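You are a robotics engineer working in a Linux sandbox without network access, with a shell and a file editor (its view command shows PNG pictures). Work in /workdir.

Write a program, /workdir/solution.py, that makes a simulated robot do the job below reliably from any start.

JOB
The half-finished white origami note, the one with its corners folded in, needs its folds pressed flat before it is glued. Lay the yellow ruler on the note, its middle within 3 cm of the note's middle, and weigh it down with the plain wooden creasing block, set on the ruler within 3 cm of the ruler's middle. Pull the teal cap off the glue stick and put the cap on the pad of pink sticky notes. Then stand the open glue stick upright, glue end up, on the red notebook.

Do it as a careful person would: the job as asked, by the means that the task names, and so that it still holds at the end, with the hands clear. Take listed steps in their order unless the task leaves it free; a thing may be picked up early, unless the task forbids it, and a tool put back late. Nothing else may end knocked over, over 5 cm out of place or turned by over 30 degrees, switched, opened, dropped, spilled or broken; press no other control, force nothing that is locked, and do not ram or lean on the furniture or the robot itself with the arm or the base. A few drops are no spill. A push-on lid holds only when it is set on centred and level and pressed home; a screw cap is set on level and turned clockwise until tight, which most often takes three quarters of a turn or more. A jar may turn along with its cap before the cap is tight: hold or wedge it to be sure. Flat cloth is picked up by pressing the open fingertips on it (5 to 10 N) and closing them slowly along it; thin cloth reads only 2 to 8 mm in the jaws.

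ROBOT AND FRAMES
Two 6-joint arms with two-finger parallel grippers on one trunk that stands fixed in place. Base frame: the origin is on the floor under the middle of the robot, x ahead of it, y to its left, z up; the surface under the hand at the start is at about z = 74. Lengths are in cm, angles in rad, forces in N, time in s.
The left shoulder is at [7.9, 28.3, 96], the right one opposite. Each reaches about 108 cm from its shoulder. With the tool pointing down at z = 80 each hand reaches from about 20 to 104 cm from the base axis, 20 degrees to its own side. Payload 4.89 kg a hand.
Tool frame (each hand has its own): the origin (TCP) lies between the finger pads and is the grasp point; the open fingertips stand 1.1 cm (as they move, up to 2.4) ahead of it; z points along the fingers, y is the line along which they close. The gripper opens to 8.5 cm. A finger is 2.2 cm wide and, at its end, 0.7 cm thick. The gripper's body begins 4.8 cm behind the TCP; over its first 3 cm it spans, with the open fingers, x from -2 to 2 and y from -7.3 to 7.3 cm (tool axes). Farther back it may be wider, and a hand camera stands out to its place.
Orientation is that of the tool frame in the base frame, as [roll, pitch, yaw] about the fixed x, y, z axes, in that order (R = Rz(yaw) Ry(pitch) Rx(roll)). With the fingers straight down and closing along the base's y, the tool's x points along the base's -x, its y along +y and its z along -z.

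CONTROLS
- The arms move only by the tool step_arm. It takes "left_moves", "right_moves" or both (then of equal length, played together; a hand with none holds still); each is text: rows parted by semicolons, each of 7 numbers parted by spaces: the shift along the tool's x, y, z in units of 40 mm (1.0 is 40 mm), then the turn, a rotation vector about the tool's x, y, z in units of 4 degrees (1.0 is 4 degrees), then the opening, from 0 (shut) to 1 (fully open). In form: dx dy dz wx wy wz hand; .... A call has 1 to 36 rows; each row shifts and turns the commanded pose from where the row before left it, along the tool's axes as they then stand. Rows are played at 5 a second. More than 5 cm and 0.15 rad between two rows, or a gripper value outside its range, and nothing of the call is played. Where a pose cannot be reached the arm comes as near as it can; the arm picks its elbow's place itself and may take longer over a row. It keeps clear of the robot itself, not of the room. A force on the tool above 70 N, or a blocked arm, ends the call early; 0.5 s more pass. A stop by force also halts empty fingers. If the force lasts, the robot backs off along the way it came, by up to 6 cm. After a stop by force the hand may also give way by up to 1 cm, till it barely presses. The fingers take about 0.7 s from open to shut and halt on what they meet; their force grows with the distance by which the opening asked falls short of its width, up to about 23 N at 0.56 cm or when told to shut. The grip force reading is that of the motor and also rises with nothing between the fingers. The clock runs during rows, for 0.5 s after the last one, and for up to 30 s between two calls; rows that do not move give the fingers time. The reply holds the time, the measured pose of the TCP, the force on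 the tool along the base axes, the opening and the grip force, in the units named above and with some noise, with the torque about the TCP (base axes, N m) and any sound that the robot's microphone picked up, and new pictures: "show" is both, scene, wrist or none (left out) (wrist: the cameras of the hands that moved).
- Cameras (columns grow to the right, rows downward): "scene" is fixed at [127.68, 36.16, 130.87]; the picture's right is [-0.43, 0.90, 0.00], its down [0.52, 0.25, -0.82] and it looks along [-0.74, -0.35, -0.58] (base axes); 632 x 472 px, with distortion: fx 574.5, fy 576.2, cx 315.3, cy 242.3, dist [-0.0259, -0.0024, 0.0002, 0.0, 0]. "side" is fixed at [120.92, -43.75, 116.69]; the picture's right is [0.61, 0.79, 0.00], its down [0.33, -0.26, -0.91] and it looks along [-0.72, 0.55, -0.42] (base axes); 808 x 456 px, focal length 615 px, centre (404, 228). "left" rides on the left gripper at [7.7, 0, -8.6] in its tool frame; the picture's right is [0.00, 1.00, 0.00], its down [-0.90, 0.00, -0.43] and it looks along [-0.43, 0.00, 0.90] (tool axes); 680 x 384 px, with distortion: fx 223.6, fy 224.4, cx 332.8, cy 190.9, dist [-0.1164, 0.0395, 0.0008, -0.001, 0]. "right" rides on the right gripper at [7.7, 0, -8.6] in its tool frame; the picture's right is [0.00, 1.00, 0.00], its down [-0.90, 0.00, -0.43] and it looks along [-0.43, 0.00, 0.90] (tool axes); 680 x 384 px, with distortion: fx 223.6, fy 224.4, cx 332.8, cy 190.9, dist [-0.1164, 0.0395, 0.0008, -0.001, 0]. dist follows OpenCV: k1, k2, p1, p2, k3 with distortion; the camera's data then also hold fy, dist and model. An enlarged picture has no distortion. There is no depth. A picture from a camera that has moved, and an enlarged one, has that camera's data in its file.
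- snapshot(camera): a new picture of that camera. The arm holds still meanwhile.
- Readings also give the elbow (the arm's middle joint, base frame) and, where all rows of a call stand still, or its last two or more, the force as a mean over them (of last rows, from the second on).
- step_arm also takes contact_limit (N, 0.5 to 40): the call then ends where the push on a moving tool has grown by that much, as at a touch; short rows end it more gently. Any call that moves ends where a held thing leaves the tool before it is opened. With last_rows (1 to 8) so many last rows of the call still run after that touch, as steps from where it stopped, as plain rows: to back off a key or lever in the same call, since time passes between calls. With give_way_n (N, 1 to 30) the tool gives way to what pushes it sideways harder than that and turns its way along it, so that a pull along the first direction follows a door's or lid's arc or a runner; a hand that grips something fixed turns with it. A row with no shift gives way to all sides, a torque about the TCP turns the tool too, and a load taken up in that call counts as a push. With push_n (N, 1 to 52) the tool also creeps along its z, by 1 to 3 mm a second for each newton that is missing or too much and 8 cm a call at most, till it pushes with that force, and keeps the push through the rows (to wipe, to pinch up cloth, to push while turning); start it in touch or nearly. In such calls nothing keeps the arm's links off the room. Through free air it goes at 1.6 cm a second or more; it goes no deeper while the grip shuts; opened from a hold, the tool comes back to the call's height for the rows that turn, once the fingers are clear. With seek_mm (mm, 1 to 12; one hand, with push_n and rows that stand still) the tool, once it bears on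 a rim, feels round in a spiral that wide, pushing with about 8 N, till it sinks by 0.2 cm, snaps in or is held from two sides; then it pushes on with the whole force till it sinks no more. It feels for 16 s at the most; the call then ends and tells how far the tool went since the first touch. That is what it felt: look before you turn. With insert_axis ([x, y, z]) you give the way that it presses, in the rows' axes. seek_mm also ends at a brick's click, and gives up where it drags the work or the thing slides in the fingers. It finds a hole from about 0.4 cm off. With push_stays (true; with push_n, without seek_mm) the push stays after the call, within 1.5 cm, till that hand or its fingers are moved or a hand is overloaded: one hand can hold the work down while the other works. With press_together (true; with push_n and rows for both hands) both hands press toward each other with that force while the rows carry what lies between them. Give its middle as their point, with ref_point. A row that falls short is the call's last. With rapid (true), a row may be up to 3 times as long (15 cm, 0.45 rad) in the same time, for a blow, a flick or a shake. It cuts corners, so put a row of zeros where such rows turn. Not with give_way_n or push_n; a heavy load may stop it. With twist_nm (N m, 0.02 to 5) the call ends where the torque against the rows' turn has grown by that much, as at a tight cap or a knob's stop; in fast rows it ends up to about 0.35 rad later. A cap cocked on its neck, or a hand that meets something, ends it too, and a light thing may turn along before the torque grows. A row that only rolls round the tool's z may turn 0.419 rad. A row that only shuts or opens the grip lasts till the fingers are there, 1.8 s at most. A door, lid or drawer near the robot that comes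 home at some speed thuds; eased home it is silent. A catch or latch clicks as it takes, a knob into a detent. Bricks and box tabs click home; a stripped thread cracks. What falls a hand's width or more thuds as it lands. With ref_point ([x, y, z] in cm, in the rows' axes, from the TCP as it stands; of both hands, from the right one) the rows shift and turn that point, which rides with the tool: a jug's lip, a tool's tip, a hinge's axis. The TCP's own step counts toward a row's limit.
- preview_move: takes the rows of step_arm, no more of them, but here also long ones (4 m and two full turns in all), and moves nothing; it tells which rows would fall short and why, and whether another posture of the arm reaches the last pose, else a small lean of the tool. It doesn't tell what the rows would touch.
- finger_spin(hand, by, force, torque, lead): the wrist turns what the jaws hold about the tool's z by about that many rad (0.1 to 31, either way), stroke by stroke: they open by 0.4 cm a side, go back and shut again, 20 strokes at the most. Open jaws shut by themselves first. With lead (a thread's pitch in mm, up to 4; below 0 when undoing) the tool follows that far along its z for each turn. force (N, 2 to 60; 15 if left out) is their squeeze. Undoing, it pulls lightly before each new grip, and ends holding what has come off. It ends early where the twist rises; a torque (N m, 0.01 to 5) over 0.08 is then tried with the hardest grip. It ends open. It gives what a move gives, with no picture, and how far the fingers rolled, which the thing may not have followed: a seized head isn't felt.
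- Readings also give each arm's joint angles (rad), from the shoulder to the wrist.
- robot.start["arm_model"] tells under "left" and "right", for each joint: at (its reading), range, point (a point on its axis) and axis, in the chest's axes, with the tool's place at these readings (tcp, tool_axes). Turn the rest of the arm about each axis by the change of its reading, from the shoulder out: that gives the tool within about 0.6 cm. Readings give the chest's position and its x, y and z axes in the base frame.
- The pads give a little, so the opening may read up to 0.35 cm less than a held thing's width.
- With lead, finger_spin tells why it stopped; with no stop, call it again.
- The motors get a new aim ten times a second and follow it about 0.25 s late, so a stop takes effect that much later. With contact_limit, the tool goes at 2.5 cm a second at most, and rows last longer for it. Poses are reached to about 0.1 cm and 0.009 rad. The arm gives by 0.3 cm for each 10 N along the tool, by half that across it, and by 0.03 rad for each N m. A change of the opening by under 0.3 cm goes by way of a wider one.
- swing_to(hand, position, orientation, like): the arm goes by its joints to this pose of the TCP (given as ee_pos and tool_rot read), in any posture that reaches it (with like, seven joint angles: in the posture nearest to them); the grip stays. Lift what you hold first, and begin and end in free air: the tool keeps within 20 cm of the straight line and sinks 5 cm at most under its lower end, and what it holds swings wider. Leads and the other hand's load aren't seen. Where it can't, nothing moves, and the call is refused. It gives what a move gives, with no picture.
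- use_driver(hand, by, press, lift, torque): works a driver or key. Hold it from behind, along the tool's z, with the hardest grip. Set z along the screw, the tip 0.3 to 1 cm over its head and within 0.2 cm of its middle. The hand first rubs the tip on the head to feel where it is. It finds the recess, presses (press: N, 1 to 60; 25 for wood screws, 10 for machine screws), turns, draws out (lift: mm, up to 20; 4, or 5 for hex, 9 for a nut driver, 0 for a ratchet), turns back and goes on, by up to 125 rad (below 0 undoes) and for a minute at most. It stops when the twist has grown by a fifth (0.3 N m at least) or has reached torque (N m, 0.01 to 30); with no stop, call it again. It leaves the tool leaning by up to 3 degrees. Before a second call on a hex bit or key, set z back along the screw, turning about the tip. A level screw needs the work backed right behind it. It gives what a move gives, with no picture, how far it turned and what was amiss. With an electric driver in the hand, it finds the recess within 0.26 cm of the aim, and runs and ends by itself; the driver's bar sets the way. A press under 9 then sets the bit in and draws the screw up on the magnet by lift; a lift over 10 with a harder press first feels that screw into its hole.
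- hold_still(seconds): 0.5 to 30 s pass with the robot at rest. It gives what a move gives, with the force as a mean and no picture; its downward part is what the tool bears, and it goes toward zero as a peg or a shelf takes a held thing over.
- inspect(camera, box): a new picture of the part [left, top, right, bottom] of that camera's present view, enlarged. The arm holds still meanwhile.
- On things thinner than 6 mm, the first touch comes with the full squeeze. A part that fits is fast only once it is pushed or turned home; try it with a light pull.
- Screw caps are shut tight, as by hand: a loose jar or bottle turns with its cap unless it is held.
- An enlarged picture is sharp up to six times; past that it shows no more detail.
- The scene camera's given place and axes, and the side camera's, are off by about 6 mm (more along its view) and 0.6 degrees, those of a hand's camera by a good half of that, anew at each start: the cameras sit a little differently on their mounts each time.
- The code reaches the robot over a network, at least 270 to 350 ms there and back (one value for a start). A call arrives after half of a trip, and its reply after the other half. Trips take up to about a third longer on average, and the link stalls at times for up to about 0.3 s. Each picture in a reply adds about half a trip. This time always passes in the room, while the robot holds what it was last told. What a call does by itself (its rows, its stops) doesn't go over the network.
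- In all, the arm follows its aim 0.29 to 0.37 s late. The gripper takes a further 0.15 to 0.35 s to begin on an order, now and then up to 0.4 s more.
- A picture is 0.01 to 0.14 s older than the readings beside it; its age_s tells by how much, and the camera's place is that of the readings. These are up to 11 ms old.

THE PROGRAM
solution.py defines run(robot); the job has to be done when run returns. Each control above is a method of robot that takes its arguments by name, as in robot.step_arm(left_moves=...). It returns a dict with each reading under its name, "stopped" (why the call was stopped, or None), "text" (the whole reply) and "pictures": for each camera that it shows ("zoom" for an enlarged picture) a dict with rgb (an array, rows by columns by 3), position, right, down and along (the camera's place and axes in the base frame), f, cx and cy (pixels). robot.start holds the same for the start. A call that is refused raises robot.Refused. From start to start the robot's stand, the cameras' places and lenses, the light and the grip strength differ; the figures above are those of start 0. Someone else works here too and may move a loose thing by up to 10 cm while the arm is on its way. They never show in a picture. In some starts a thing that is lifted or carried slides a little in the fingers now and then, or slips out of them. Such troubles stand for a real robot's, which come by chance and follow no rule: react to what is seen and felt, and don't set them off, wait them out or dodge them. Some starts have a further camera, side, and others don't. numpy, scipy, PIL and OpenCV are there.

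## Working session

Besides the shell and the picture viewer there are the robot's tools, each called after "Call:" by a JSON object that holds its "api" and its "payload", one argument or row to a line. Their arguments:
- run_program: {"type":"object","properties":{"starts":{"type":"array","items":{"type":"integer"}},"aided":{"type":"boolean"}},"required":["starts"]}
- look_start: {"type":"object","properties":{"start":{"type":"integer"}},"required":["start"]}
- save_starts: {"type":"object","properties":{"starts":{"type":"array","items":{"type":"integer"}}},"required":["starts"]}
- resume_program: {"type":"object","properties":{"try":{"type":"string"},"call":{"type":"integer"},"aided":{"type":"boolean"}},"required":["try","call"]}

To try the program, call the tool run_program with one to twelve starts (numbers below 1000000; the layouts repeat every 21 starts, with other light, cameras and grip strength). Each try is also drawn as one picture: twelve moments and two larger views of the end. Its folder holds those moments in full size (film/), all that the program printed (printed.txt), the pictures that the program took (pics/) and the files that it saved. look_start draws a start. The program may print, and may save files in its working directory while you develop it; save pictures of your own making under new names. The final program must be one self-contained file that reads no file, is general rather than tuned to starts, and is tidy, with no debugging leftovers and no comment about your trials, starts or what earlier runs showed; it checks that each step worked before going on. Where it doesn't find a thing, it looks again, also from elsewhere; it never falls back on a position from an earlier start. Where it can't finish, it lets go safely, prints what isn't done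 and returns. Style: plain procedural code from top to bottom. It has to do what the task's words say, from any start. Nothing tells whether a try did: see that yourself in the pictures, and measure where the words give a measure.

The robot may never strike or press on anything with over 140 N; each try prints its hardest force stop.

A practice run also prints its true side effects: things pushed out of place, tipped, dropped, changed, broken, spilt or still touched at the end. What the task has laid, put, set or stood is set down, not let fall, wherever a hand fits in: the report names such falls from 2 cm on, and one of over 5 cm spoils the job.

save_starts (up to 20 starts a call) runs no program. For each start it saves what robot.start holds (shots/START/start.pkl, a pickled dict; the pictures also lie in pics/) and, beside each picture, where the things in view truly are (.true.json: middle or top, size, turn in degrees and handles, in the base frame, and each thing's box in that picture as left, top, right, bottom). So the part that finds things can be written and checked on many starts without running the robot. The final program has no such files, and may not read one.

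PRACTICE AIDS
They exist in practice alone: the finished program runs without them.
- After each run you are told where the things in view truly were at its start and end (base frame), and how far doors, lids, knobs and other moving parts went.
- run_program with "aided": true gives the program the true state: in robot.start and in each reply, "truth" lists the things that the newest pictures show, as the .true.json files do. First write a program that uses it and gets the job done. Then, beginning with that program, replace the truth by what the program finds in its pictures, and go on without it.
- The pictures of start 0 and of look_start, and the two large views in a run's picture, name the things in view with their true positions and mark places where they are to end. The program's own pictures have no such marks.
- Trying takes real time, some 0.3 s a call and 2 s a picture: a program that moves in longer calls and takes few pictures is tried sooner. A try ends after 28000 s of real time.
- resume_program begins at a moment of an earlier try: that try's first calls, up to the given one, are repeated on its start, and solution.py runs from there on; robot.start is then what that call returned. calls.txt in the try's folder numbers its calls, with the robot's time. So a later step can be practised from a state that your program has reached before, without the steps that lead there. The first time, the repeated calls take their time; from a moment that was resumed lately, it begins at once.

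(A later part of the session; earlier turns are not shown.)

```bash
cd /workdir && cat src/c_see.py src/d_plan.py
```

```text
# ---------------------------------------------------------------- seeing

def project(view, points):
    """Pixels of base-frame points; points behind the camera land far outside the picture."""
    local = (np.asarray(points) - view["position"]) @ view["axes"]
    pixels = view["centre"] + view["f"] * local[..., :2] / np.maximum(local[..., 2:], 0.5)
    return np.where(local[..., 2:] > 0.5, pixels, -9999.0).astype(np.float32)


def back_project(view, pixel, z):
    ray = view["axes"] @ np.append((np.asarray(pixel) - view["centre"]) / view["f"], 1)
    return (view["position"] + ray * (z - view["position"][2]) / min(ray[2], -1e-3))[:2]


def sample(image, pixels):
    grid = np.asarray(pixels, np.float32)
    if grid.ndim == 2:
        return cv2.remap(image, grid[None], None, cv2.INTER_LINEAR)[0]
    return cv2.remap(image, grid, None, cv2.INTER_LINEAR)


def white_balance(rgb):
    """Gains that give the room's grey floor and walls their own tint."""
    pixels = rgb.reshape(-1, 3).astype(np.float32)
    top, low = pixels.max(1), pixels.min(1)
    grey = pixels[(top > 40) & (top < 235) & (low > 0.75 * top)]
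    if len(grey) < 2000:
        return np.ones(3, np.float32)
    return FLOOR_TINT * np.median(grey.mean(1, keepdims=True) / grey, axis=0)


def make_view(camera, picture):
    """A picture freed of distortion and colour cast, with a mask of what the robot doesn't hide."""
    margin = 20
    height, width = picture["rgb"].shape[:2]
    f, cx, cy = picture["f"], picture["cx"], picture["cy"]
    lens = np.array([[f, 0, cx], [0, picture.get("fy", f), cy], [0, 0, 1]])
    pinhole = np.array([[f, 0, cx + margin], [0, f, cy + margin], [0, 0, 1]])
    maps = cv2.initUndistortRectifyMap(lens, np.array(picture.get("dist", np.zeros(5)), float), None, pinhole,
                                       (width + 2 * margin, height + 2 * margin), cv2.CV_32FC1)
    raw = picture["rgb"].astype(np.float32) / 255
    gain = gains.setdefault(camera, white_balance(picture["rgb"]))
    raw *= 1 + (gain - 1) * np.clip((0.98 - raw.max(2, keepdims=True)) / 0.08, 0, 1)
    rgb = cv2.GaussianBlur(cv2.remap(raw, *maps, cv2.INTER_LINEAR, borderMode=cv2.BORDER_REPLICATE), (0, 0), 0.7)
    hsv = cv2.cvtColor(rgb, cv2.COLOR_RGB2HSV)
    hsv[..., 0] = (hsv[..., 0] + 90) % 360 - 90
    view = dict(camera=camera, f=f, centre=pinhole[:2, 2], position=np.array(picture["position"], float),
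                axes=np.column_stack([picture["right"], picture["down"], picture["along"]]),
                tone=np.sqrt(rgb), hsv=hsv, colours={},
                free=cv2.remap(np.ones((height, width), np.float32), *maps, cv2.INTER_NEAREST))
    if camera in HANDS:
        view["hand_pose"], view["width"] = hand_pose(camera), now[camera + "_grip_width"]
        view["position"] += view["hand_pose"][1] @ mount_error.get(camera, np.zeros(3))
    mask_robot(view)
    return view


def mask_robot(view):
    for hand in HANDS:
        tcp, axes = hand_pose(hand)
        parts = gripper_parts(now[hand + "_grip_width"]) + held.get(hand, {}).get("parts", [])
        pieces = [tcp + part @ axes.T for part in parts]
        if hand != view["camera"]:
            pieces += [tcp + part @ axes.T for part in wrist_parts()]
            joints = np.vstack([arm_chain(hand, now[hand + "_joint angles"])[2][2:], tcp - 13 * axes[:, 2]])
            ball = corners((-4, 4), (-4, 4), (-4, 4))
            for a, b in zip(joints, joints[1:]):
                pieces += [point + ball for point in np.linspace(a, b, 9)]
        for piece in pieces:
            pixels = project(view, piece)
            if pixels.min() > -9000:
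                cv2.fillConvexPoly(view["free"], cv2.convexHull(pixels).astype(np.int32), 0)
    view["free"] = cv2.erode(view["free"], np.ones((5, 5), np.uint8))


def colour_map(view, colour):
    """For each pixel, from 0 to 1, how well it has this colour."""
    if colour not in view["colours"]:
        ranges = np.array(COLOURS[colour], np.float32)[:, None, None]
        inside = np.minimum(view["hsv"] - ranges[..., 0], ranges[..., 1] - view["hsv"])
        view["colours"][colour] = np.clip(inside / np.float32([5, 0.08, 0.06]) + 0.5, 0, 1).prod(3).max(0)
    return view["colours"][colour]


def visible(view, name):
    """For each pixel, how far it can tell anything about this thing, which others may lie on."""
    result = view["free"]
    for other, colour in (("ruler", "yellow"), ("block", "wood"), ("cap", "teal")):
        if name in FLAT and other in places and name in laid_before(other) \
                and depth_inside(name, places[other]["xy"]) > -(15 if other == "ruler" else 4):
            cover = cv2.morphologyEx(colour_map(view, colour), cv2.MORPH_OPEN, np.ones((5, 5), np.uint8))
            result = result * (1 - cover)
    return result


def calibrate(hand, views):
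    """Find where the hand's camera really sits, from the outlines of its own fingertips."""
    steps = np.linspace(0.1, 0.9, 9)[:, None]
    edges = []
    for view in views:
        tcp, axes = view["hand_pose"]
        half, tip = view["width"] / 2, tip_reach(view["width"])
        path = np.array([[1.1, half + 0.72, tip], [1.1, half, tip], [-1.1, half, tip], [-1.1, half, tip - 3.4]])
        for side in (-1, 1):
            for a, b in zip(path * [1, side, 1], path[1:] * [1, side, 1]):
                points = tcp + (a + steps * (b - a)) @ axes.T
                along = np.diff(project(view, points[[0, -1]]), axis=0)[0]
                outward = side * np.array([-along[1], along[0]]) / np.linalg.norm(along)
                edges.append((view, points, outward))

    def contrast(shifts, gap):
        total = -0.1 * len(edges) * (shifts ** 2).sum(1)
        for view, points, outward in edges:
            pixels = project(view, points - (shifts @ view["hand_pose"][1].T)[:, None])
            rise = (sample(view["tone"], pixels + gap * outward) - sample(view["tone"], pixels - gap * outward))[..., 0]
            total = total + (rise / (np.abs(rise) + 0.2)).mean(1)
        return total

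    best = np.zeros(3)
    for span, gap in ((1.2, 3.0), (0.3, 1.5), (0.08, 1.5)):
        shifts = best + corners(*[np.linspace(-span, span, 17)] * 3)
        best = shifts[np.argmax(contrast(shifts, gap))]
    mount_error[hand] = best
    for view in views:
        view["position"] += view["hand_pose"][1] @ best


def outline_contrast(view, name, place, seen, gap):
    """How sharply the picture changes across the outline that the thing would have at this place."""
    total = 0.0
    for points, colour in body_parts(name, place):
        hull = cv2.convexHull(project(view, points))[:, 0]
        sides = np.roll(hull, -1, axis=0) - hull
        lengths = np.linalg.norm(sides, axis=1) + 1e-6
        ends = np.cumsum(lengths)
        marks = (np.arange(240) + 0.5) / 240 * ends[-1]
        side = np.searchsorted(ends, marks)
        pixels = hull[side] + sides[side] * (1 - (ends[side] - marks) / lengths[side])[:, None]
        outward = gap * sides[side][:, ::-1] * [1, -1] / lengths[side, None]
        inner, outer = pixels - outward, pixels + outward
        change = np.linalg.norm(sample(view["tone"], inner) - sample(view["tone"], outer), axis=1)
        match = sample(colour_map(view, colour), inner) - sample(colour_map(view, colour), outer)
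        total += np.mean((0.5 * match + change / (change + 0.15)) * sample(seen, inner) * sample(seen, outer))
    return total


def refine(view, name, place):
    """Shift and turn a rough place till its outline lies on the picture's edges."""
    seen = visible(view, name)
    arm = np.ptp(FLAT[name]["outline"][:, 0]) / 2 if name in FLAT else ROUND[name][-1][1] / 2

    def moved(change):
        return dict(place, xy=place["xy"] + change[:2], yaw=place["yaw"] + np.degrees(change[2] / arm))

    for gap, size in ((3.0, 0.4), (1.5, 0.15)):
        if name in FLAT:
            pixel, place = project(view, at(place["xy"], place["z"])), settled(name, place)
            place["xy"] = back_project(view, pixel, place["z"])
        simplex = size * np.vstack([np.zeros(3), np.eye(3)])
        place = moved(minimize(lambda c: 0.01 * c @ c - outline_contrast(view, name, moved(c), seen, gap), simplex[0],
                               method="Nelder-Mead",
                               options=dict(xatol=0.02, fatol=1e-3, maxfev=120, initial_simplex=simplex)).x)
    return place


def colour_fit(view, name, place):
    """How well the thing's colours fill its outline and stop there, and how much of it is in sight."""
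    parts = sorted(body_parts(name, place), key=lambda part: -np.linalg.norm(part[0].mean(0) - view["position"]))
    hulls = [cv2.convexHull(project(view, points))[:, 0] for points, _ in parts]
    low, high = np.vstack(hulls).min(0), np.vstack(hulls).max(0)
    if np.abs([low, high]).max() > 9000:
        return 0.0, 0.0
    rim = int(np.clip(view["f"] / np.linalg.norm(at(place["xy"], place["z"]) - view["position"]), 4, 12))
    left, top = np.maximum(low - rim - 1, 0).astype(int)
    right, bottom = np.minimum(high + rim + 2, view["free"].shape[::-1]).astype(int)
    if right <= left or bottom <= top:
        return 0.0, 0.0
    window = np.s_[top:bottom, left:right]
    labels = np.zeros((bottom - top, right - left), np.uint8)
    for label, hull in enumerate(hulls, 1):
        cv2.fillConvexPoly(labels, np.round(hull - [left, top]).astype(np.int32), label)
    seen = visible(view, name)[window]
    brush = cv2.getStructuringElement(cv2.MORPH_ELLIPSE, (2 * rim + 1, 2 * rim + 1))
    fits, weights = [], []
    for label, (_, colour) in enumerate(parts, 1):
        inside = seen * (labels == label)
        around = seen * (labels == 0) * cv2.dilate(np.uint8(labels == label), brush)
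        colours = colour_map(view, colour)[window]
        spill = (colours * around).sum() / (around.sum() + 1)
        fits.append((colours * inside).sum() / (inside.sum() + 1) - spill * (0.3 if colour == "pale" else 1))
        weights.append(np.sqrt(inside.sum()) + 1e-6)
    area = cv2.contourArea(cv2.convexHull(np.vstack(hulls)))
    return float(np.average(fits, weights=weights)), float((seen * (labels > 0)).sum() / (area + 1))


def flat_guesses(view, name, near):
    """The last known place, and the best two matches of the outline in a top-down map of its colour."""
    thing, cell = FLAT[name], 0.4
    size = np.linalg.norm(thing["outline"], axis=1).max()
    centre, span = (near["xy"], size + 15) if near else (DESK_MIDDLE, 70)
    z = near["z"] if near else DESK_Z
    ticks = np.arange(-span, span, cell)
    grid = np.dstack(np.meshgrid(centre[0] + ticks, centre[1] + ticks, [z + 0.7 * thing["height"]]))
    pixels = project(view, grid)
    steep = (view["position"][2] - z) / np.linalg.norm(grid - view["position"], axis=2) > 0.1
    seen = sample(visible(view, name), pixels) * steep
    colour = sample(colour_map(view, thing["colour"]), pixels) * seen
    half = int(size / cell) + 6
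    yaws, scores = np.arange(0, thing["period"], min(10, np.degrees(0.9 / size))), []
    for yaw in yaws:
        inside = np.zeros((2 * half + 1,) * 2, np.float32)
        outline = np.round((turned(thing["outline"], yaw) / cell + half) * 16).astype(np.int32)
        cv2.fillConvexPoly(inside, outline, 1, shift=4)
        around = cv2.dilate(inside, np.ones((7, 7), np.uint8)) - inside
        hit, sight, spill, rim = (cv2.filter2D(image, -1, kernel / kernel.sum(), borderType=cv2.BORDER_CONSTANT)
                                  for kernel in (inside, around) for image in (colour, seen))
        scores.append(hit / (sight + 0.1) - spill / (rim + 0.02))
    score = np.max(scores, axis=0) - (0.003 * np.linalg.norm(grid[..., :2] - centre, axis=2) if near else 0)
    guesses = []
    while len(guesses) < 2 and score.max() > 0.25:
        row, column = np.unravel_index(np.argmax(score), score.shape)
        xy = grid[row, column, :2]
        guesses.append(dict(xy=xy, yaw=yaws[np.argmax([s[row, column] for s in scores])], z=z))
        score[np.linalg.norm(grid[..., :2] - xy, axis=2) < 1.2 * size] = 0
    return guesses + [dict(xy=near["xy"], yaw=near["yaw"], z=z)] if near else guesses


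def round_guesses(view, name, near):
    """The likeliest places, standing or lying, that put a teal section on a teal patch of the picture."""
    teal = np.uint8(colour_map(view, "teal") * view["free"] > 0.5)
    _, _, stats, middles = cv2.connectedComponentsWithStats(teal)
    start, end = [section[:2] for section in ROUND[name] if section[3] == "teal"][-1]
    level, length = (start + end) / 2, ROUND[name][-1][1]
    standing, lying = [], []
    for pixel in middles[1:][stats[1:, cv2.CC_STAT_AREA] >= 8]:
        for z in DESK_Z + np.array([0, FLAT["pad"]["height"], FLAT["notebook"]["height"]]):
            standing.append(dict(xy=back_project(view, pixel, z + level), yaw=0.0, z=z, lying=False))
            xy = back_project(view, pixel, z + RADIUS)
            lying += [dict(xy=xy + (length / 2 - level) * heading(yaw)[:2], yaw=yaw, z=z, lying=True)
                      for yaw in range(0, 360, 15)]
    if near:
        standing.append(dict(xy=near["xy"], yaw=0.0, z=support_z(name, near["xy"]), lying=False))
    centre, span = (near["xy"], 15) if near else (DESK_MIDDLE, 70)
    result = []
    for guesses in (standing, lying):
        guesses = [g for g in guesses
                   if distance(g["xy"], centre) < span and abs(support_z(name, g["xy"]) - g["z"]) < 0.25]
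        fits = [colour_fit(view, name, guess) for guess in guesses]
        order = np.argsort([-fit * min(1, 2 * sight) for fit, sight in fits])
        result += [guesses[i] for i in order[:2] if fits[i][0] > 0.2]
    return result


def sightings(view, name, near):
    """The places where this view may show the thing, each with a score up to 1."""
    result = []
    for guess in (flat_guesses if name in FLAT else round_guesses)(view, name, near):
        place = refine(view, name, guess)
        fit, sight = colour_fit(view, name, place)
        score = fit * min(1, 0.6 + sight / 2) - (0.08 if place.get("lying") else 0)
        if sight > 0.15 and score > 0.25:
            span = np.linalg.norm(at(place["xy"], place["z"]) - view["position"])
            weight = ((score - 0.2) / span) ** 2 * (1 if view["camera"] in HANDS else 0.4)
            result.append(dict(place, score=score, weight=weight, camera=view["camera"]))
    return result


def detect(views, name, near=None):
    """The place on which the views agree best (within some 15 cm of `near`, if given), or None."""
    by_view = [sorted(sightings(view, name, near), key=lambda place: -place["score"]) for view in views]

    def agreeing(place):
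        alike = [[other for other in found if other.get("lying") == place.get("lying")
                  and distance(other["xy"], place["xy"]) < 2.5] for found in by_view]
        return [found[0] for found in alike if found]

    def backing(group):
        return sum((place["score"] - 0.2) * (1 if place["camera"] in HANDS else 0.8) for place in group)

    def likelihood(group):
        return backing(group) + (0.08 if near and distance(group[0]["xy"], near["xy"]) < 2.5 else 0)

    group = max(map(agreeing, itertools.chain(*by_view)), key=likelihood, default=[])
    if backing(group) < (0.2 if near else 0.5):
        return None
    xy = np.average([place["xy"] for place in group], axis=0, weights=[place["weight"] for place in group])
    return dict(max(group, key=lambda place: place["weight"]), xy=xy, backing=backing(group))


# ---------------------------------------------------------------- planning

def reachable(hand, pose, spare=0.7):
    """Whether the arm gets to this pose, and `spare` farther out."""
    model = now["arm_model"][hand]
    joints, goal = np.array(model["at"], float), pose[:3] + spare * heading(EASY_YAW[hand])
    for _ in range(80):
        tcp, axes, points, spins = arm_chain(hand, joints)
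        miss = np.append(goal - tcp, 30 * Rotation.from_matrix(tool_axes(*pose[3:]) @ axes.T).as_rotvec())
        if np.linalg.norm(miss) < 0.1:
            return abs(pose[3]) < 170
        slopes = np.vstack([np.cross(spins, tcp - points).T, 30 * spins.T]) * (np.ptp(model["range"], axis=1) > 0)
        change = np.linalg.solve(slopes.T @ slopes + np.eye(len(joints)), slopes.T @ miss)
        joints = np.clip(joints + change * 0.3 / max(0.3, np.abs(change).max()), *np.transpose(model["range"]))
    return False


def hand_cloud(hand, width):
    """Points all over the hand and what it holds, in tool axes."""
    parts = gripper_parts(width) + wrist_parts() + held.get(hand, {}).get("parts", [])
    points = np.vstack([np.linspace(a, b, int(np.linalg.norm(a - b)) + 2)
                        for part in parts for a, b in itertools.combinations(part, 2)])
    return points[np.unique(np.round(points / 0.5), axis=0, return_index=True)[1]]


def obstacles(hand, ignore=()):
    """Face planes of the things on the desk and of the other hand."""
    other = other_hand(hand)
    parts = gripper_parts(now[other + "_grip_width"]) + wrist_parts() + held.get(other, {}).get("parts", [])
    bodies = [in_base(stance(other), part) for part in parts]
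    flaps_up = "ruler" in taken_up or distance(places["ruler"]["xy"], places["note"]["xy"]) > 3
    for name in set(places) - set(ignore) - {thing["name"] for thing in held.values()}:
        body = np.vstack([points for points, _ in body_parts(name, places[name])])
        bodies.append(np.vstack([body, body + FLAP_HEIGHT * UP]) if name == "note" and flaps_up else body)
    return [ConvexHull(body).equations for body in bodies]


def clearance(cloud, poses, bodies):
    """Least distance of the cloud from the bodies over these poses."""
    points = np.vstack([in_base(pose, cloud) for pose in poses])
    return min((points @ planes[:, :3].T + planes[:, 3]).max(1).min() for planes in bodies)


def best_way(hand, ways, width, ignore=()):
    """Of (cost, pose) pairs, the cheapest within reach, counting lack of room as a cost; or None."""
    cloud, bodies = hand_cloud(hand, width), obstacles(hand, ignore)
    best = None
    for cost, pose in sorted(ways, key=lambda way: way[0]):
        if best and cost >= best[0]:
            break
        cost += 8 * max(0, 0.7 - clearance(cloud, [backed(pose, length) for length in (0, 2, 5)], bodies))
        if (not best or cost < best[0]) and reachable(hand, pose):
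            best = cost, pose
    return best


def jaw_for(name):
    """How wide the fingers open to go round a thing."""
    return 5.0 if places[name].get("lying") else {"ruler": 5.6, "block": 6.0}.get(name, 7.0)


def cap_grip(foot, left_yaw):
    """The right hand's pose on the cap of a standing stick, facing the left hand that holds the stick."""
    return pose_for(foot + CAP_GRIP_HEIGHT * UP, left_yaw + 180, 38, 1.2 * UP)


def best_grip(hand, name):
    """The best (cost, pose) at which this hand can close on a thing, or None."""
    place = places[name]
    base, along = at(place["xy"], place["z"]), heading(place["yaw"])
    lengthwise = (place["yaw"], place["yaw"] + 180)
    # Each way: cost, point on the thing, yaw, tilt, and how far ahead of the TCP that point lies.
    if name == "ruler":
        slant = np.degrees(np.arctan(place["slope"]))
        ways = [(abs(shift) / 3, base + shift * (along + place["slope"] * UP), yaw, tilt, 2.3)
                for shift in range(-12, 13, 3) for yaw, tilt in zip(lengthwise, (slant, -slant))]
    elif name == "block":
        ways = [(tilt / 10, base + (0.35 + tilt / 55) * UP, yaw, tilt, 2.3)
                for tilt in (0, 20, 35) for yaw in lengthwise]
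    elif not place["lying"] and name == "capped stick" and hand == "left":
        ways = [(abs(yaw + 90) / 30 if reachable("right", cap_grip(base, yaw), spare=2) else 5,
                 base + 2.5 * UP, yaw, 45, 1.15) for yaw in range(-120, 31, 15)]
    elif not place["lying"]:
        height, tilt = (2.0, 38) if name == "cap" else (2.5, 45)
        ways = [(0, base + height * UP, EASY_YAW[hand] + turn, tilt, 1.15) for turn in range(-90, 91, 15)]
    elif name == "cap":
        ways = [(turn % 180 / 90, base + RADIUS * UP, place["yaw"] + turn, 38, 1.8) for turn in range(0, 360, 90)]
    else:
        point = foot_and_axis(name, place)[0] + 3.5 * along
        ways = [(0, point, place["yaw"], -45, 1.92)]
        ways += [(6 + tilt / 20, point + (tilt - 45) / 70 * UP, yaw, tilt, 1.92)
                 for tilt in (0, 25, 45) for yaw in lengthwise]
    ways = [(cost + abs(wrap(yaw) - EASY_YAW[hand]) / 100, pose_for(point, yaw, tilt, depth * UP))
            for cost, point, yaw, tilt, depth in ways]
    ways = [(cost + sum(2 for failed in failed_grips if np.abs(failed - pose).max() < 3), pose) for cost, pose in ways]
    return best_way(hand, ways, jaw_for(name), ignore=[name, "note"])


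def ways_onto(hand, target):
    """Poses, with their costs, at which the held thing stands on a flat thing."""
    thing, place = held[hand], places[target]
    top = at(place["xy"], place["z"] + FLAT[target]["height"])
    if thing["name"] in FLAT:
        yaws = [wrap(place["yaw"] - thing["turn"] + half) for half in (0, 180)]
        ways = [(abs(yaw - stance(hand)[3]) / 40, top, yaw) for yaw in yaws]
    else:
        room = FLAT[target]["outline"][:, 1].max() - 2
        ways = [(shift, top - shift * heading(EASY_YAW[hand]), EASY_YAW[hand] + turn)
                for shift in (0, room / 2, room) for turn in range(-90, 91, 15)]
    return [(cost + abs(wrap(yaw) - EASY_YAW[hand]) / 100, pose_for(point, yaw, thing["tilt"], thing["base"]))
            for cost, point, yaw in ways]


def ways_onto_desk(hand, yaws):
    """Poses, with their costs, at which the held thing stands on bare desk in reach of both hands."""
    thing = held[hand]
    area = cv2.convexHull(np.vstack([footprint(name, places[name]) for name in FLAT]))[:, 0]
    ways = []
    for spot in itertools.product(*[np.arange(float(low), high, 2) for low, high in zip(area.min(0), area.max(0))]):
        room = -max(depth_inside(name, spot) for name in FLAT if name != thing["name"])
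        if room > 3 and cv2.pointPolygonTest(area, spot, False) > 0 \
                and all(reachable(either, np.append(at(spot, 85), [0, 0]), spare=1) for either in HANDS):
            cost = distance(spot, places[thing["name"]]["xy"]) / 10 + max(0, 7 - room) / 2
            ways += [(cost + abs(wrap(yaw) - stance(hand)[3]) / 200,
                      pose_for(at(spot, DESK_Z), yaw, thing["tilt"], thing["base"])) for yaw in yaws]
    return ways
```

```bash
cd /workdir && cat src/e_move.py
```

```text
# ---------------------------------------------------------------- moving

def play(robot, hand, rows, **options):
    """Play rows on one arm. Tells whether they ended at a touch."""
    text = "; ".join(" ".join(f"{value:.4f}" for value in row) for row in rows)
    now.update(robot.step_arm(**{hand + "_moves": text}, **options))
    stopped = now["stopped"] or ""
    slipped = "left the tool" in stopped
    holding = hand in held and opening[hand] == 0 and held[hand]["width"] > 0
    if holding and (slipped or now[hand + "_grip_width"] < held[hand]["width"] - 0.7):
        raise Trouble(f"the {held[hand]['name']} slipped from the fingers")
    touched = "as much as was asked" in stopped
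    if stopped and not slipped and not touched:
        raise Trouble(f"the {hand} arm was stopped: {stopped}")
    return touched


def rows_to(hand, pose, step):
    """Rows that lead straight to a pose, at most `step` long and 6 degrees each."""
    start, (tcp, axes) = stance(hand), hand_pose(hand)
    askew = Rotation.from_matrix(tool_axes(*start[3:]).T @ axes).as_rotvec()
    angle = np.linalg.norm(pose[3:] - start[3:]) + np.degrees(np.linalg.norm(askew))
    count = int(max(np.linalg.norm(pose[:3] - tcp) / step, angle / min(6, 3 * step))) + 1
    rows = []
    for share in np.arange(1, count + 1) / count:
        point = start + share * (pose - start)
        next_axes = tool_axes(*point[3:]) @ Rotation.from_rotvec((1 - share) * askew).as_matrix()
        turn = np.degrees(Rotation.from_matrix(axes.T @ next_axes).as_rotvec())
        rows.append([*(point[:3] - tcp) @ axes / 4, *turn / 4, opening[hand] / FULL_OPENING])
        tcp, axes = point[:3], next_axes
    return rows


def move(robot, hand, pose, step=4.0, touch=None, within=0.2):
    """Go straight to a pose, or till the push has grown by `touch` newtons. Tells whether it touched."""
    options = dict(contact_limit=touch) if touch else {}
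    for _ in range(4):
        miss = pose - stance(hand)
        if np.linalg.norm(miss[:3]) < within and np.linalg.norm(miss[3:]) < 1:
            break
        if play(robot, hand, rows_to(hand, pose, step)[:36], **options):
            return True
    if np.linalg.norm((pose - stance(hand))[:3]) > within + 3:
        raise Trouble(f"the {hand} hand can't get to {pose[:3].round()}")
    return False


def travel(robot, hand, pose, within=0.3):
    """Go to a pose, over the top of everything unless it is close by."""
    pose, start = np.array(pose, float), stance(hand)
    if distance(start, pose) > 8 or np.abs(pose - start)[3:].max() > 20:
        for waypoint in (start, pose):
            move(robot, hand, at_height(waypoint, max(waypoint[2], TRAVEL_Z)), within=3)
    move(robot, hand, pose, within=within)


def set_jaws(robot, hand, *widths):
    """Take the fingers through these openings, one after the other."""
    opening[hand] = widths[-1]
    play(robot, hand, [[0] * 6 + [width / FULL_OPENING] for width in (*widths, widths[-1])])


def look(robot, *hands):
    """Fresh views from these hands and from the scene camera."""
    still = {hand + "_moves": f"0 0 0 0 0 0 {opening[hand] / FULL_OPENING:.4f}" for hand in hands}
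    now.update(robot.step_arm(**still, show="both"))
    return [make_view(camera, now["pictures"][camera]) for camera in (*hands, "scene")]


def change_between(name, before, after):
    """How much two sightings of a thing differ in what matters for gripping it."""
    if before.get("lying") != after.get("lying"):
        return np.inf
    period = FLAT[name]["period"] if name in FLAT else 360
    turn = abs(wrap(before["yaw"] - after["yaw"], period)) if before.get("lying", True) else 0
    shift = turned(after["xy"] - before["xy"], -after["yaw"]) * [0.5 if name == "ruler" else 1, 1]
    return max(np.linalg.norm(shift), turn / 10)


def note_hold(hand, name, place):
    """Note how a thing sits in the fingers, which have squared it and drawn it to their middle."""
    pose = stance(hand)
    axes = tool_axes(*pose[3:])
    turn = 90 * round((place["yaw"] - pose[3]) / 90)
    place.update(xy=place["xy"] - (place["xy"] - pose[:2]) @ axes[:2, 1] * axes[:2, 1], yaw=pose[3] + turn)
    held[hand] = dict(name=name, width=now[hand + "_grip_width"], turn=turn,
                      tilt=0 if name == "ruler" else round(pose[4]),
                      base=(at(place["xy"], place["z"]) - pose[:3]) @ axes,
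                      parts=[(points - pose[:3]) @ axes for points, _ in body_parts(name, place)])


def close_on(robot, hand, name, place):
    """Shut the fingers gently on a thing."""
    held.pop(hand, None)
    set_jaws(robot, hand, *[width for width in (4.2, 3.6, 3.0, 2.4, 0) if width < opening[hand]])
    if not 1.8 < now[hand + "_grip_width"] < 3.9:
        raise Trouble(f"the fingers missed the {name}")
    note_hold(hand, name, place)


def aim_at(robot, hand, name):
    """Close in on a thing till two looks agree on its place. Gives the pose at which to grip it."""
    stand_off, steady = FAR_LOOK, False
    for _ in range(8):
        way = best_grip(hand, name)
        if way is None:
            raise Trouble(f"the {name} is out of reach")
        pose = aims[hand] = way[1]
        travel(robot, hand, backed(pose, stand_off), within=0.2 if steady else 0.4)
        if steady:
            return pose
        seen = detect(look(robot, hand), name, places[name])
        if seen is None:
            break
        change, places[name] = change_between(name, places[name], seen), seen
        steady = stand_off == CLOSE_LOOK and change < 0.8 and seen["camera"] == hand
        stand_off = FAR_LOOK if change > 2 else CLOSE_LOOK
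        if change > 2:
            move(robot, hand, backed(pose, FAR_LOOK), within=1)
    raise Trouble(f"no steady sight of the {name}")


def take(robot, hand, name):
    """Grip a thing, after a last look that it is still between the fingers."""
    travel(robot, other_hand(hand), PARKED[other_hand(hand)], within=3)
    set_jaws(robot, hand, jaw_for(name))
    pose = aim_at(robot, hand, name)
    places[name]["camera"] = None
    if move(robot, hand, backed(pose, 1.0 if name == "ruler" else 0), step=1.0, touch=5):
        raise Trouble(f"the fingers met something beside the {name}")
    if name == "ruler":
        # The fingertips come forward as they shut: feel for the surface and leave room for that.
        move(robot, hand, backed(pose, -1.5), step=0.2, touch=3)
        move(robot, hand, backed(stance(hand), tip_reach(3.4) - tip_reach(opening[hand])), within=0.1)
    seen = detect(look(robot, hand), name, places[name])
    if seen and seen["backing"] > 0.35 and not places[name].get("lying"):
        # From this close the ruler's ends are out of sight, so only its sideways shift counts.
        leeway = (np.inf, 0.6) if name == "ruler" else (2, 2)
        if np.any(np.abs(turned(seen["xy"] - places[name]["xy"], -pose[3])) > leeway):
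            raise Trouble(f"the {name} has been moved")
    close_on(robot, hand, name, places[name])
    del aims[hand]
    taken_up.add(name)


def carry(robot, hand, way):
    """Bring the held thing over a (cost, pose), as low as there is room for."""
    name = held[hand]["name"]
    if way is None:
        raise Trouble(f"there is no place within reach for the {name}")
    start, goal = stance(hand), way[1]
    cloud, bodies = hand_cloud(hand, held[hand]["width"]), obstacles(hand)
    level = max(goal[2] + (1.5 if name in FLAT else 2.2), min(start[2] + 1.5, goal[2] + 3.5))
    while level < TRAVEL_Z and clearance(
            cloud, np.linspace(at_height(start, level), at_height(goal, level), 20), bodies) < 0.8:
        level += 0.5
    move(robot, hand, at_height(start, level), step=0.7, within=0.4)
    move(robot, hand, at_height(goal, level), step=1.5)


def lower(robot, hand):
    """Lower the hand till what it holds bears on something."""
    if not move(robot, hand, shifted(stance(hand), -12 * UP), step=0.25, touch=3):
        raise Trouble("there is no surface under the hand")


def release(robot, hand):
    """Open the fingers a little and draw them straight back."""
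    thing, width = held.pop(hand, None), now[hand + "_grip_width"]
    if thing and thing["name"] in places:
        base = in_base(stance(hand), thing["base"])
        place = dict(places.pop(thing["name"]), xy=base[:2], yaw=stance(hand)[3] + thing["turn"], camera=None)
        places[thing["name"]], let_go_at[thing["name"]] = settled(thing["name"], place), base
    if width > 0.2 and opening[hand] < width - 0.2:
        # Opening wide on paper would drag it along.
        gaps = (0.6,) if thing and thing["name"] == "ruler" else (0.6, 1.2, 2.0)
        set_jaws(robot, hand, *[min(width + gap, FULL_OPENING) for gap in gaps])
    if stance(hand)[2] < TRAVEL_Z - 5:
        move(robot, hand, backed(stance(hand), 9), step=1.2, within=1)


def set_down(robot, hand):
    lower(robot, hand)
    taken_up.discard(held[hand]["name"])
    release(robot, hand)


def put(robot, hand, target):
    """Carry the held thing to a flat thing, follow that if it has been moved, and set it down there."""
    for _ in range(4):
        carry(robot, hand, best_way(hand, ways_onto(hand, target), held[hand]["width"] + 2, [target, "note"]))
        seen = detect(look(robot, hand), target, places[target])
        if seen is None:
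            break
        leeway = 1.3 if seen["camera"] == hand and target != "notebook" else 2.8
        if change_between(target, places[target], seen) < leeway:
            break
        places[target] = seen
    set_down(robot, hand)


def put_aside(robot, hand, yaws):
    """Set the held thing down on bare desk where both hands reach it, with the hand at one of these yaws."""
    carry(robot, hand, best_way(hand, ways_onto_desk(hand, yaws), jaw_for(held[hand]["name"])))
    set_down(robot, hand)


def lower_if_laden(robot, hand):
    if opening[hand] == 0:
        set_jaws(robot, hand, 0, 0)
        if now[hand + "_grip_width"] > 0.2:
            lower(robot, hand)


def let_go(robot):
    """After a trouble: set down whatever is still in the fingers and back away from it."""
    failed_grips.extend(aims.values())
    aims.clear()
    for hand in HANDS:
        if hand in held:
            held[hand]["width"] = 0
        for action in (lower_if_laden, release):
            try:
                action(robot, hand)
            except (Trouble, robot.Refused) as trouble:
                print(f"While letting go: {trouble}")
```

```bash
cd /workdir && cat src/f_job.py; cat dev/logger.py; cat ed.py
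```

```text
# ---------------------------------------------------------------- the job

def note_cap_off(xy):
    """From here on the glue stick is two things."""
    places["open stick"] = places.pop("capped stick")
    places["cap"] = dict(xy=np.array(xy[:2]), yaw=0.0, z=DESK_Z, lying=False, camera=None)
    taken_up.add("cap")


def calibrate_cameras(robot):
    start = {hand: make_view(hand, robot.start["pictures"][hand]) for hand in HANDS}
    make_view("scene", robot.start["pictures"]["scene"])
    for hand in HANDS:
        travel(robot, hand, VIEWPOINTS[0][hand], within=3)
    for view in look(robot, *HANDS)[:2]:
        calibrate(view["camera"], [start[view["camera"]], view])


def survey(robot):
    """Look over the desk, from one viewpoint after another, till every thing has been seen."""
    missing = [*FLAT, "open stick", "cap"] if "cap" in places else [*FLAT, "capped stick"]
    for viewpoint in VIEWPOINTS:
        # The hand that has to go outward goes first, to make way for the other.
        leftward = sum(viewpoint[hand][1] - stance(hand)[1] for hand in HANDS) > 0
        for hand in HANDS if leftward else HANDS[::-1]:
            opening[hand] = FULL_OPENING
            travel(robot, hand, viewpoint[hand], within=3)
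        views = look(robot, *HANDS)
        for name in list(missing):
            near = places.get(name)
            seen = detect(views, name, near) or near and detect(views, name)
            if name == "capped stick" and near and near.get("pulled"):
                bare = detect(views, "open stick", near)
                if bare and (not seen or bare["backing"] > seen["backing"]):
                    places[name] = bare
                    note_cap_off(bare["xy"])
                    return survey(robot)
            if seen:
                places[name] = seen
                missing.remove(name)
        if not missing:
            return
    if any(name not in places or places[name]["camera"] is None for name in missing):
        raise Trouble("not in sight: " + ", ".join(missing))


def rests_on(name, target):
    """Whether a thing was set down on its target and has been seen sitting well there."""
    place = places.get(name)
    if not place or not place["camera"] or name in taken_up or target not in laid_before(name):
        return False
    if name in FLAT:
        return distance(place["xy"], places[target]["xy"]) < 2.2 and depth_inside(target, place["xy"]) > 0.6
    return depth_inside(target, place["xy"]) > 1.0 and (name == "cap" or not place["lying"])


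def stand_stick_up(robot, name):
    """Stand a fallen glue stick on the desk or, where no hand can, lay it so that one can."""
    hand = min(HANDS, key=lambda hand: (best_grip(hand, name) or [np.inf])[0])
    take(robot, hand, name)
    thing, pose = held[hand], stance(hand)
    if thing["tilt"] < 0:
        thing.update(tilt=thing["tilt"] + 90,
                     base=(foot_and_axis(name, places[name])[0] - pose[:3]) @ tool_axes(*pose[3:]))
        put_aside(robot, hand, [EASY_YAW[hand] + turn for turn in (-45, 0, 45)])
    else:
        put_aside(robot, hand, [-90, 90])


def pull_cap(robot, foot, pose):
    """While the left hand holds the stick on the desk, the right one pulls the cap straight up."""
    set_jaws(robot, "right", 5.0)
    travel(robot, "right", backed(pose, 9))
    if move(robot, "right", pose, step=1.0, touch=5):
        raise Trouble("the fingers met something beside the cap")
    places["capped stick"]["pulled"] = True
    close_on(robot, "right", "cap", dict(xy=foot[:2], yaw=0.0, z=foot[2] + ROUND["capped stick"][-1][0], lying=False))
    if move(robot, "right", shifted(stance("right"), 3.8 * UP), step=0.4, touch=35, within=0.5):
        raise Trouble("the cap doesn't come off")
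    if now["left_grip_width"] < 1.8:
        raise Trouble("the stick came up with its cap")
    note_cap_off(foot)
    held["left"]["name"] = "open stick"
    move(robot, "right", shifted(stance("right"), -7 * heading(pose[3])), step=1.5, within=1)


def roll_block_back(robot, hand):
    """Lean the block off its narrow side, back toward where it fell from, and let it settle flat."""
    pose = stance(hand)
    way = np.copysign(1, (let_go_at.get("block", pose[:3]) - pose[:3]) @ heading(pose[3] + 90))
    set_jaws(robot, hand, 3.6)
    move(robot, hand, shifted(pose, 1.3 * UP), step=1.0)
    close_on(robot, hand, "block", places["block"])
    carry(robot, hand, best_way(hand, ways_onto_desk(hand, [0]), FULL_OPENING))
    play(robot, hand, [[0, 0, 0, 1.25 * way, 0, 0, 0]] * 10)
    play(robot, hand, [[*(-0.06 * UP @ hand_pose(hand)[1]), 0, 0, 0, 0]] * 24, contact_limit=3)
    set_jaws(robot, hand, 3.2)
    play(robot, hand, [[0, 0, -0.15, 0, 0, 0, opening[hand] / FULL_OPENING]] * 8)
    release(robot, hand)


def fetch(robot, hand, name):
    """Take a thing with this hand, or do what has to be done first. Tells whether the hand has it."""
    if name in STICKS and places[name]["lying"]:
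        stand_stick_up(robot, name)
        return False
    taker = hand if best_grip(hand, name) else other_hand(hand)
    take(robot, taker, name)
    if name == "block" and held[taker]["width"] < 2.7:
        roll_block_back(robot, taker)
    elif taker != hand:
        put_aside(robot, taker, stance(taker)[3] + np.array([0, -45, 45]))
    return hand in held


def lay_ruler(robot):
    if "ruler" in laid_before("block") and depth_inside("ruler", places["block"]["xy"]) > -1:
        if fetch(robot, "right", "block"):
            put_aside(robot, "right", [0, 45, 90])
    elif fetch(robot, "right", "ruler"):
        put(robot, "right", "note")


def set_block(robot):
    if fetch(robot, "right", "block"):
        put(robot, "right", "ruler")


def put_cap_on_pad(robot):
    if "cap" in places:
        if fetch(robot, "right", "cap"):
            put(robot, "right", "pad")
    elif fetch(robot, "left", "capped stick"):
        foot = in_base(stance("left"), held["left"]["base"])
        pose = cap_grip(foot, stance("left")[3])
        if reachable("right", pose):
            pull_cap(robot, foot, pose)
            put(robot, "right", "pad")
            release(robot, "left")
        else:
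            put_aside(robot, "left", [-90, -60])


def stand_stick_on_notebook(robot):
    if fetch(robot, "left", "open stick"):
        put(robot, "left", "notebook")


STEPS = [
    ("ruler", "note", lay_ruler),
    ("block", "ruler", set_block),
    ("cap", "pad", put_cap_on_pad),
    ("open stick", "notebook", stand_stick_on_notebook),
]
ROUNDS = 24


def run(robot):
    for table in (now, places, held, taken_up, let_go_at, aims, failed_grips, gains, mount_error):
        table.clear()
    now.update(robot.start)
    opening.update({hand: FULL_OPENING for hand in HANDS})
    for rounds_left in range(ROUNDS, -1, -1):
        try:
            if not mount_error:
                calibrate_cameras(robot)
            survey(robot)
            undone = [action for name, target, action in STEPS if not rests_on(name, target)]
            if not undone or not rounds_left:
                break
            undone[0](robot)
        except (Trouble, robot.Refused) as trouble:
            print(f"Trouble: {trouble}")
            let_go(robot)
    undone = [f"the {name} is not on the {target}" for name, target, _ in STEPS if not rests_on(name, target)]
    print("Not done: " + "; ".join(undone) if undone else "All done.")


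# ---- development logging (not part of the final program)
import pickle, copy, time, traceback
np.set_printoptions(precision=2, suppress=True, linewidth=200)
LOG = open("log.txt", "w")
TRUE = {}
TNAME = {'ruler': 'ruler', 'note': 'folded note', 'block': 'creasing block', 'pad': 'sticky notes', 'notebook': 'notebook',
         'capped stick': 'glue stick', 'open stick': 'glue stick', 'cap': 'glue stick cap'}
CALLS = [0]
def log(*a):
    LOG.write(" ".join(map(str, a)) + "\n"); LOG.flush()
_print = print
def print(*a):
    log("PRINT", *a); _print("[%d]" % CALLS[0], *a)
class Proxy:
    def __init__(self, robot):
        self.r = robot; self.start = robot.start; self.Refused = robot.Refused
    def step_arm(self, **k):
        r = self.r.step_arm(**k); CALLS[0] += 1
        if "show" in k:
            TRUE.clear(); TRUE.update({t["name"]: t for t in r.get("truth", [])})
        hs = [h for h in HANDS if h + "_moves" in k]
        keep = dict(now); now.update(r)
        log("  %d t%.1f" % (CALLS[0], r["time"]), *["%s%d %s w%.2f F%s" % (h[0].upper(), k[h + "_moves"].count(";") + 1, stance(h), r[h + "_grip_width"], r[h + "_force"]) for h in hs],
            k.get("show", ""), k.get("contact_limit", ""), (r["stopped"] or "")[:70], *[l for l in r["text"].split("\n") if "sound" in l or "short" in l or "heard" in l])
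        if "show" in k:
            pickle.dump(dict(now={a: b for a, b in now.items() if a != "text"}, places=places, held=held, gains=gains, mount_error=mount_error),
                        open("look%03d.pkl" % CALLS[0], "wb"))
        now.clear(); now.update(keep)
        return r
    def __getattr__(self, n):
        return getattr(self.r, n)
_detect = detect
def detect(views, name, near=None):
    t0 = time.process_time(); p = _detect(views, name, near); t = TRUE.get(TNAME[name])
    tr = ""
    if t:
        c = np.array(t["centre"], float)
        if name == "note" and "corners" in t:
            k = np.array(t["corners"]); c[:2] += .53 * heading(bearing(k[1] - k[0]) + 90)[:2]
        tr = "TRUE %s yaw %s tilt %s" % (c, t.get("yaw"), t.get("tilt")) + (" err %.2f" % distance(c, p["xy"]) if p else "")
    log("DET", CALLS[0], name, "near" if near else "glob", p and "%s z%.1f yaw %.0f %s %s s%.2f b%.2f" % (p["xy"], p["z"], p["yaw"], "LYING" if p.get("lying") else "", p["camera"], p["score"], p["backing"]), tr, "%.1fs" % (time.process_time() - t0))
    return p
def _wrap(n):
    f = globals()[n]
    def g(*a, **k):
        log("CALL", n, *[x for x in a[1:]]); return f(*a, **k)
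    globals()[n] = g
for _n in ("take", "carry", "lower", "release", "survey", "pull_cap", "stand_stick_up", "let_go"):
    _wrap(_n)
_run = run
def run(robot):
    try:
        _run(Proxy(robot))
    except Exception:
        log(traceback.format_exc()); raise
def sub(f,*pairs):
    s=open('src/'+f).read()
    for a,b in pairs:
        assert s.count(a)==1,(f,a,s.count(a))
        s=s.replace(a,b)
    open('src/'+f,'w').write(s)
def between(f,a,b,new):
    s=open('src/'+f).read();i=s.index(a);j=s.index(b,i) if b else len(s)
    open('src/'+f,'w').write(s[:i]+new+s[j:])
```

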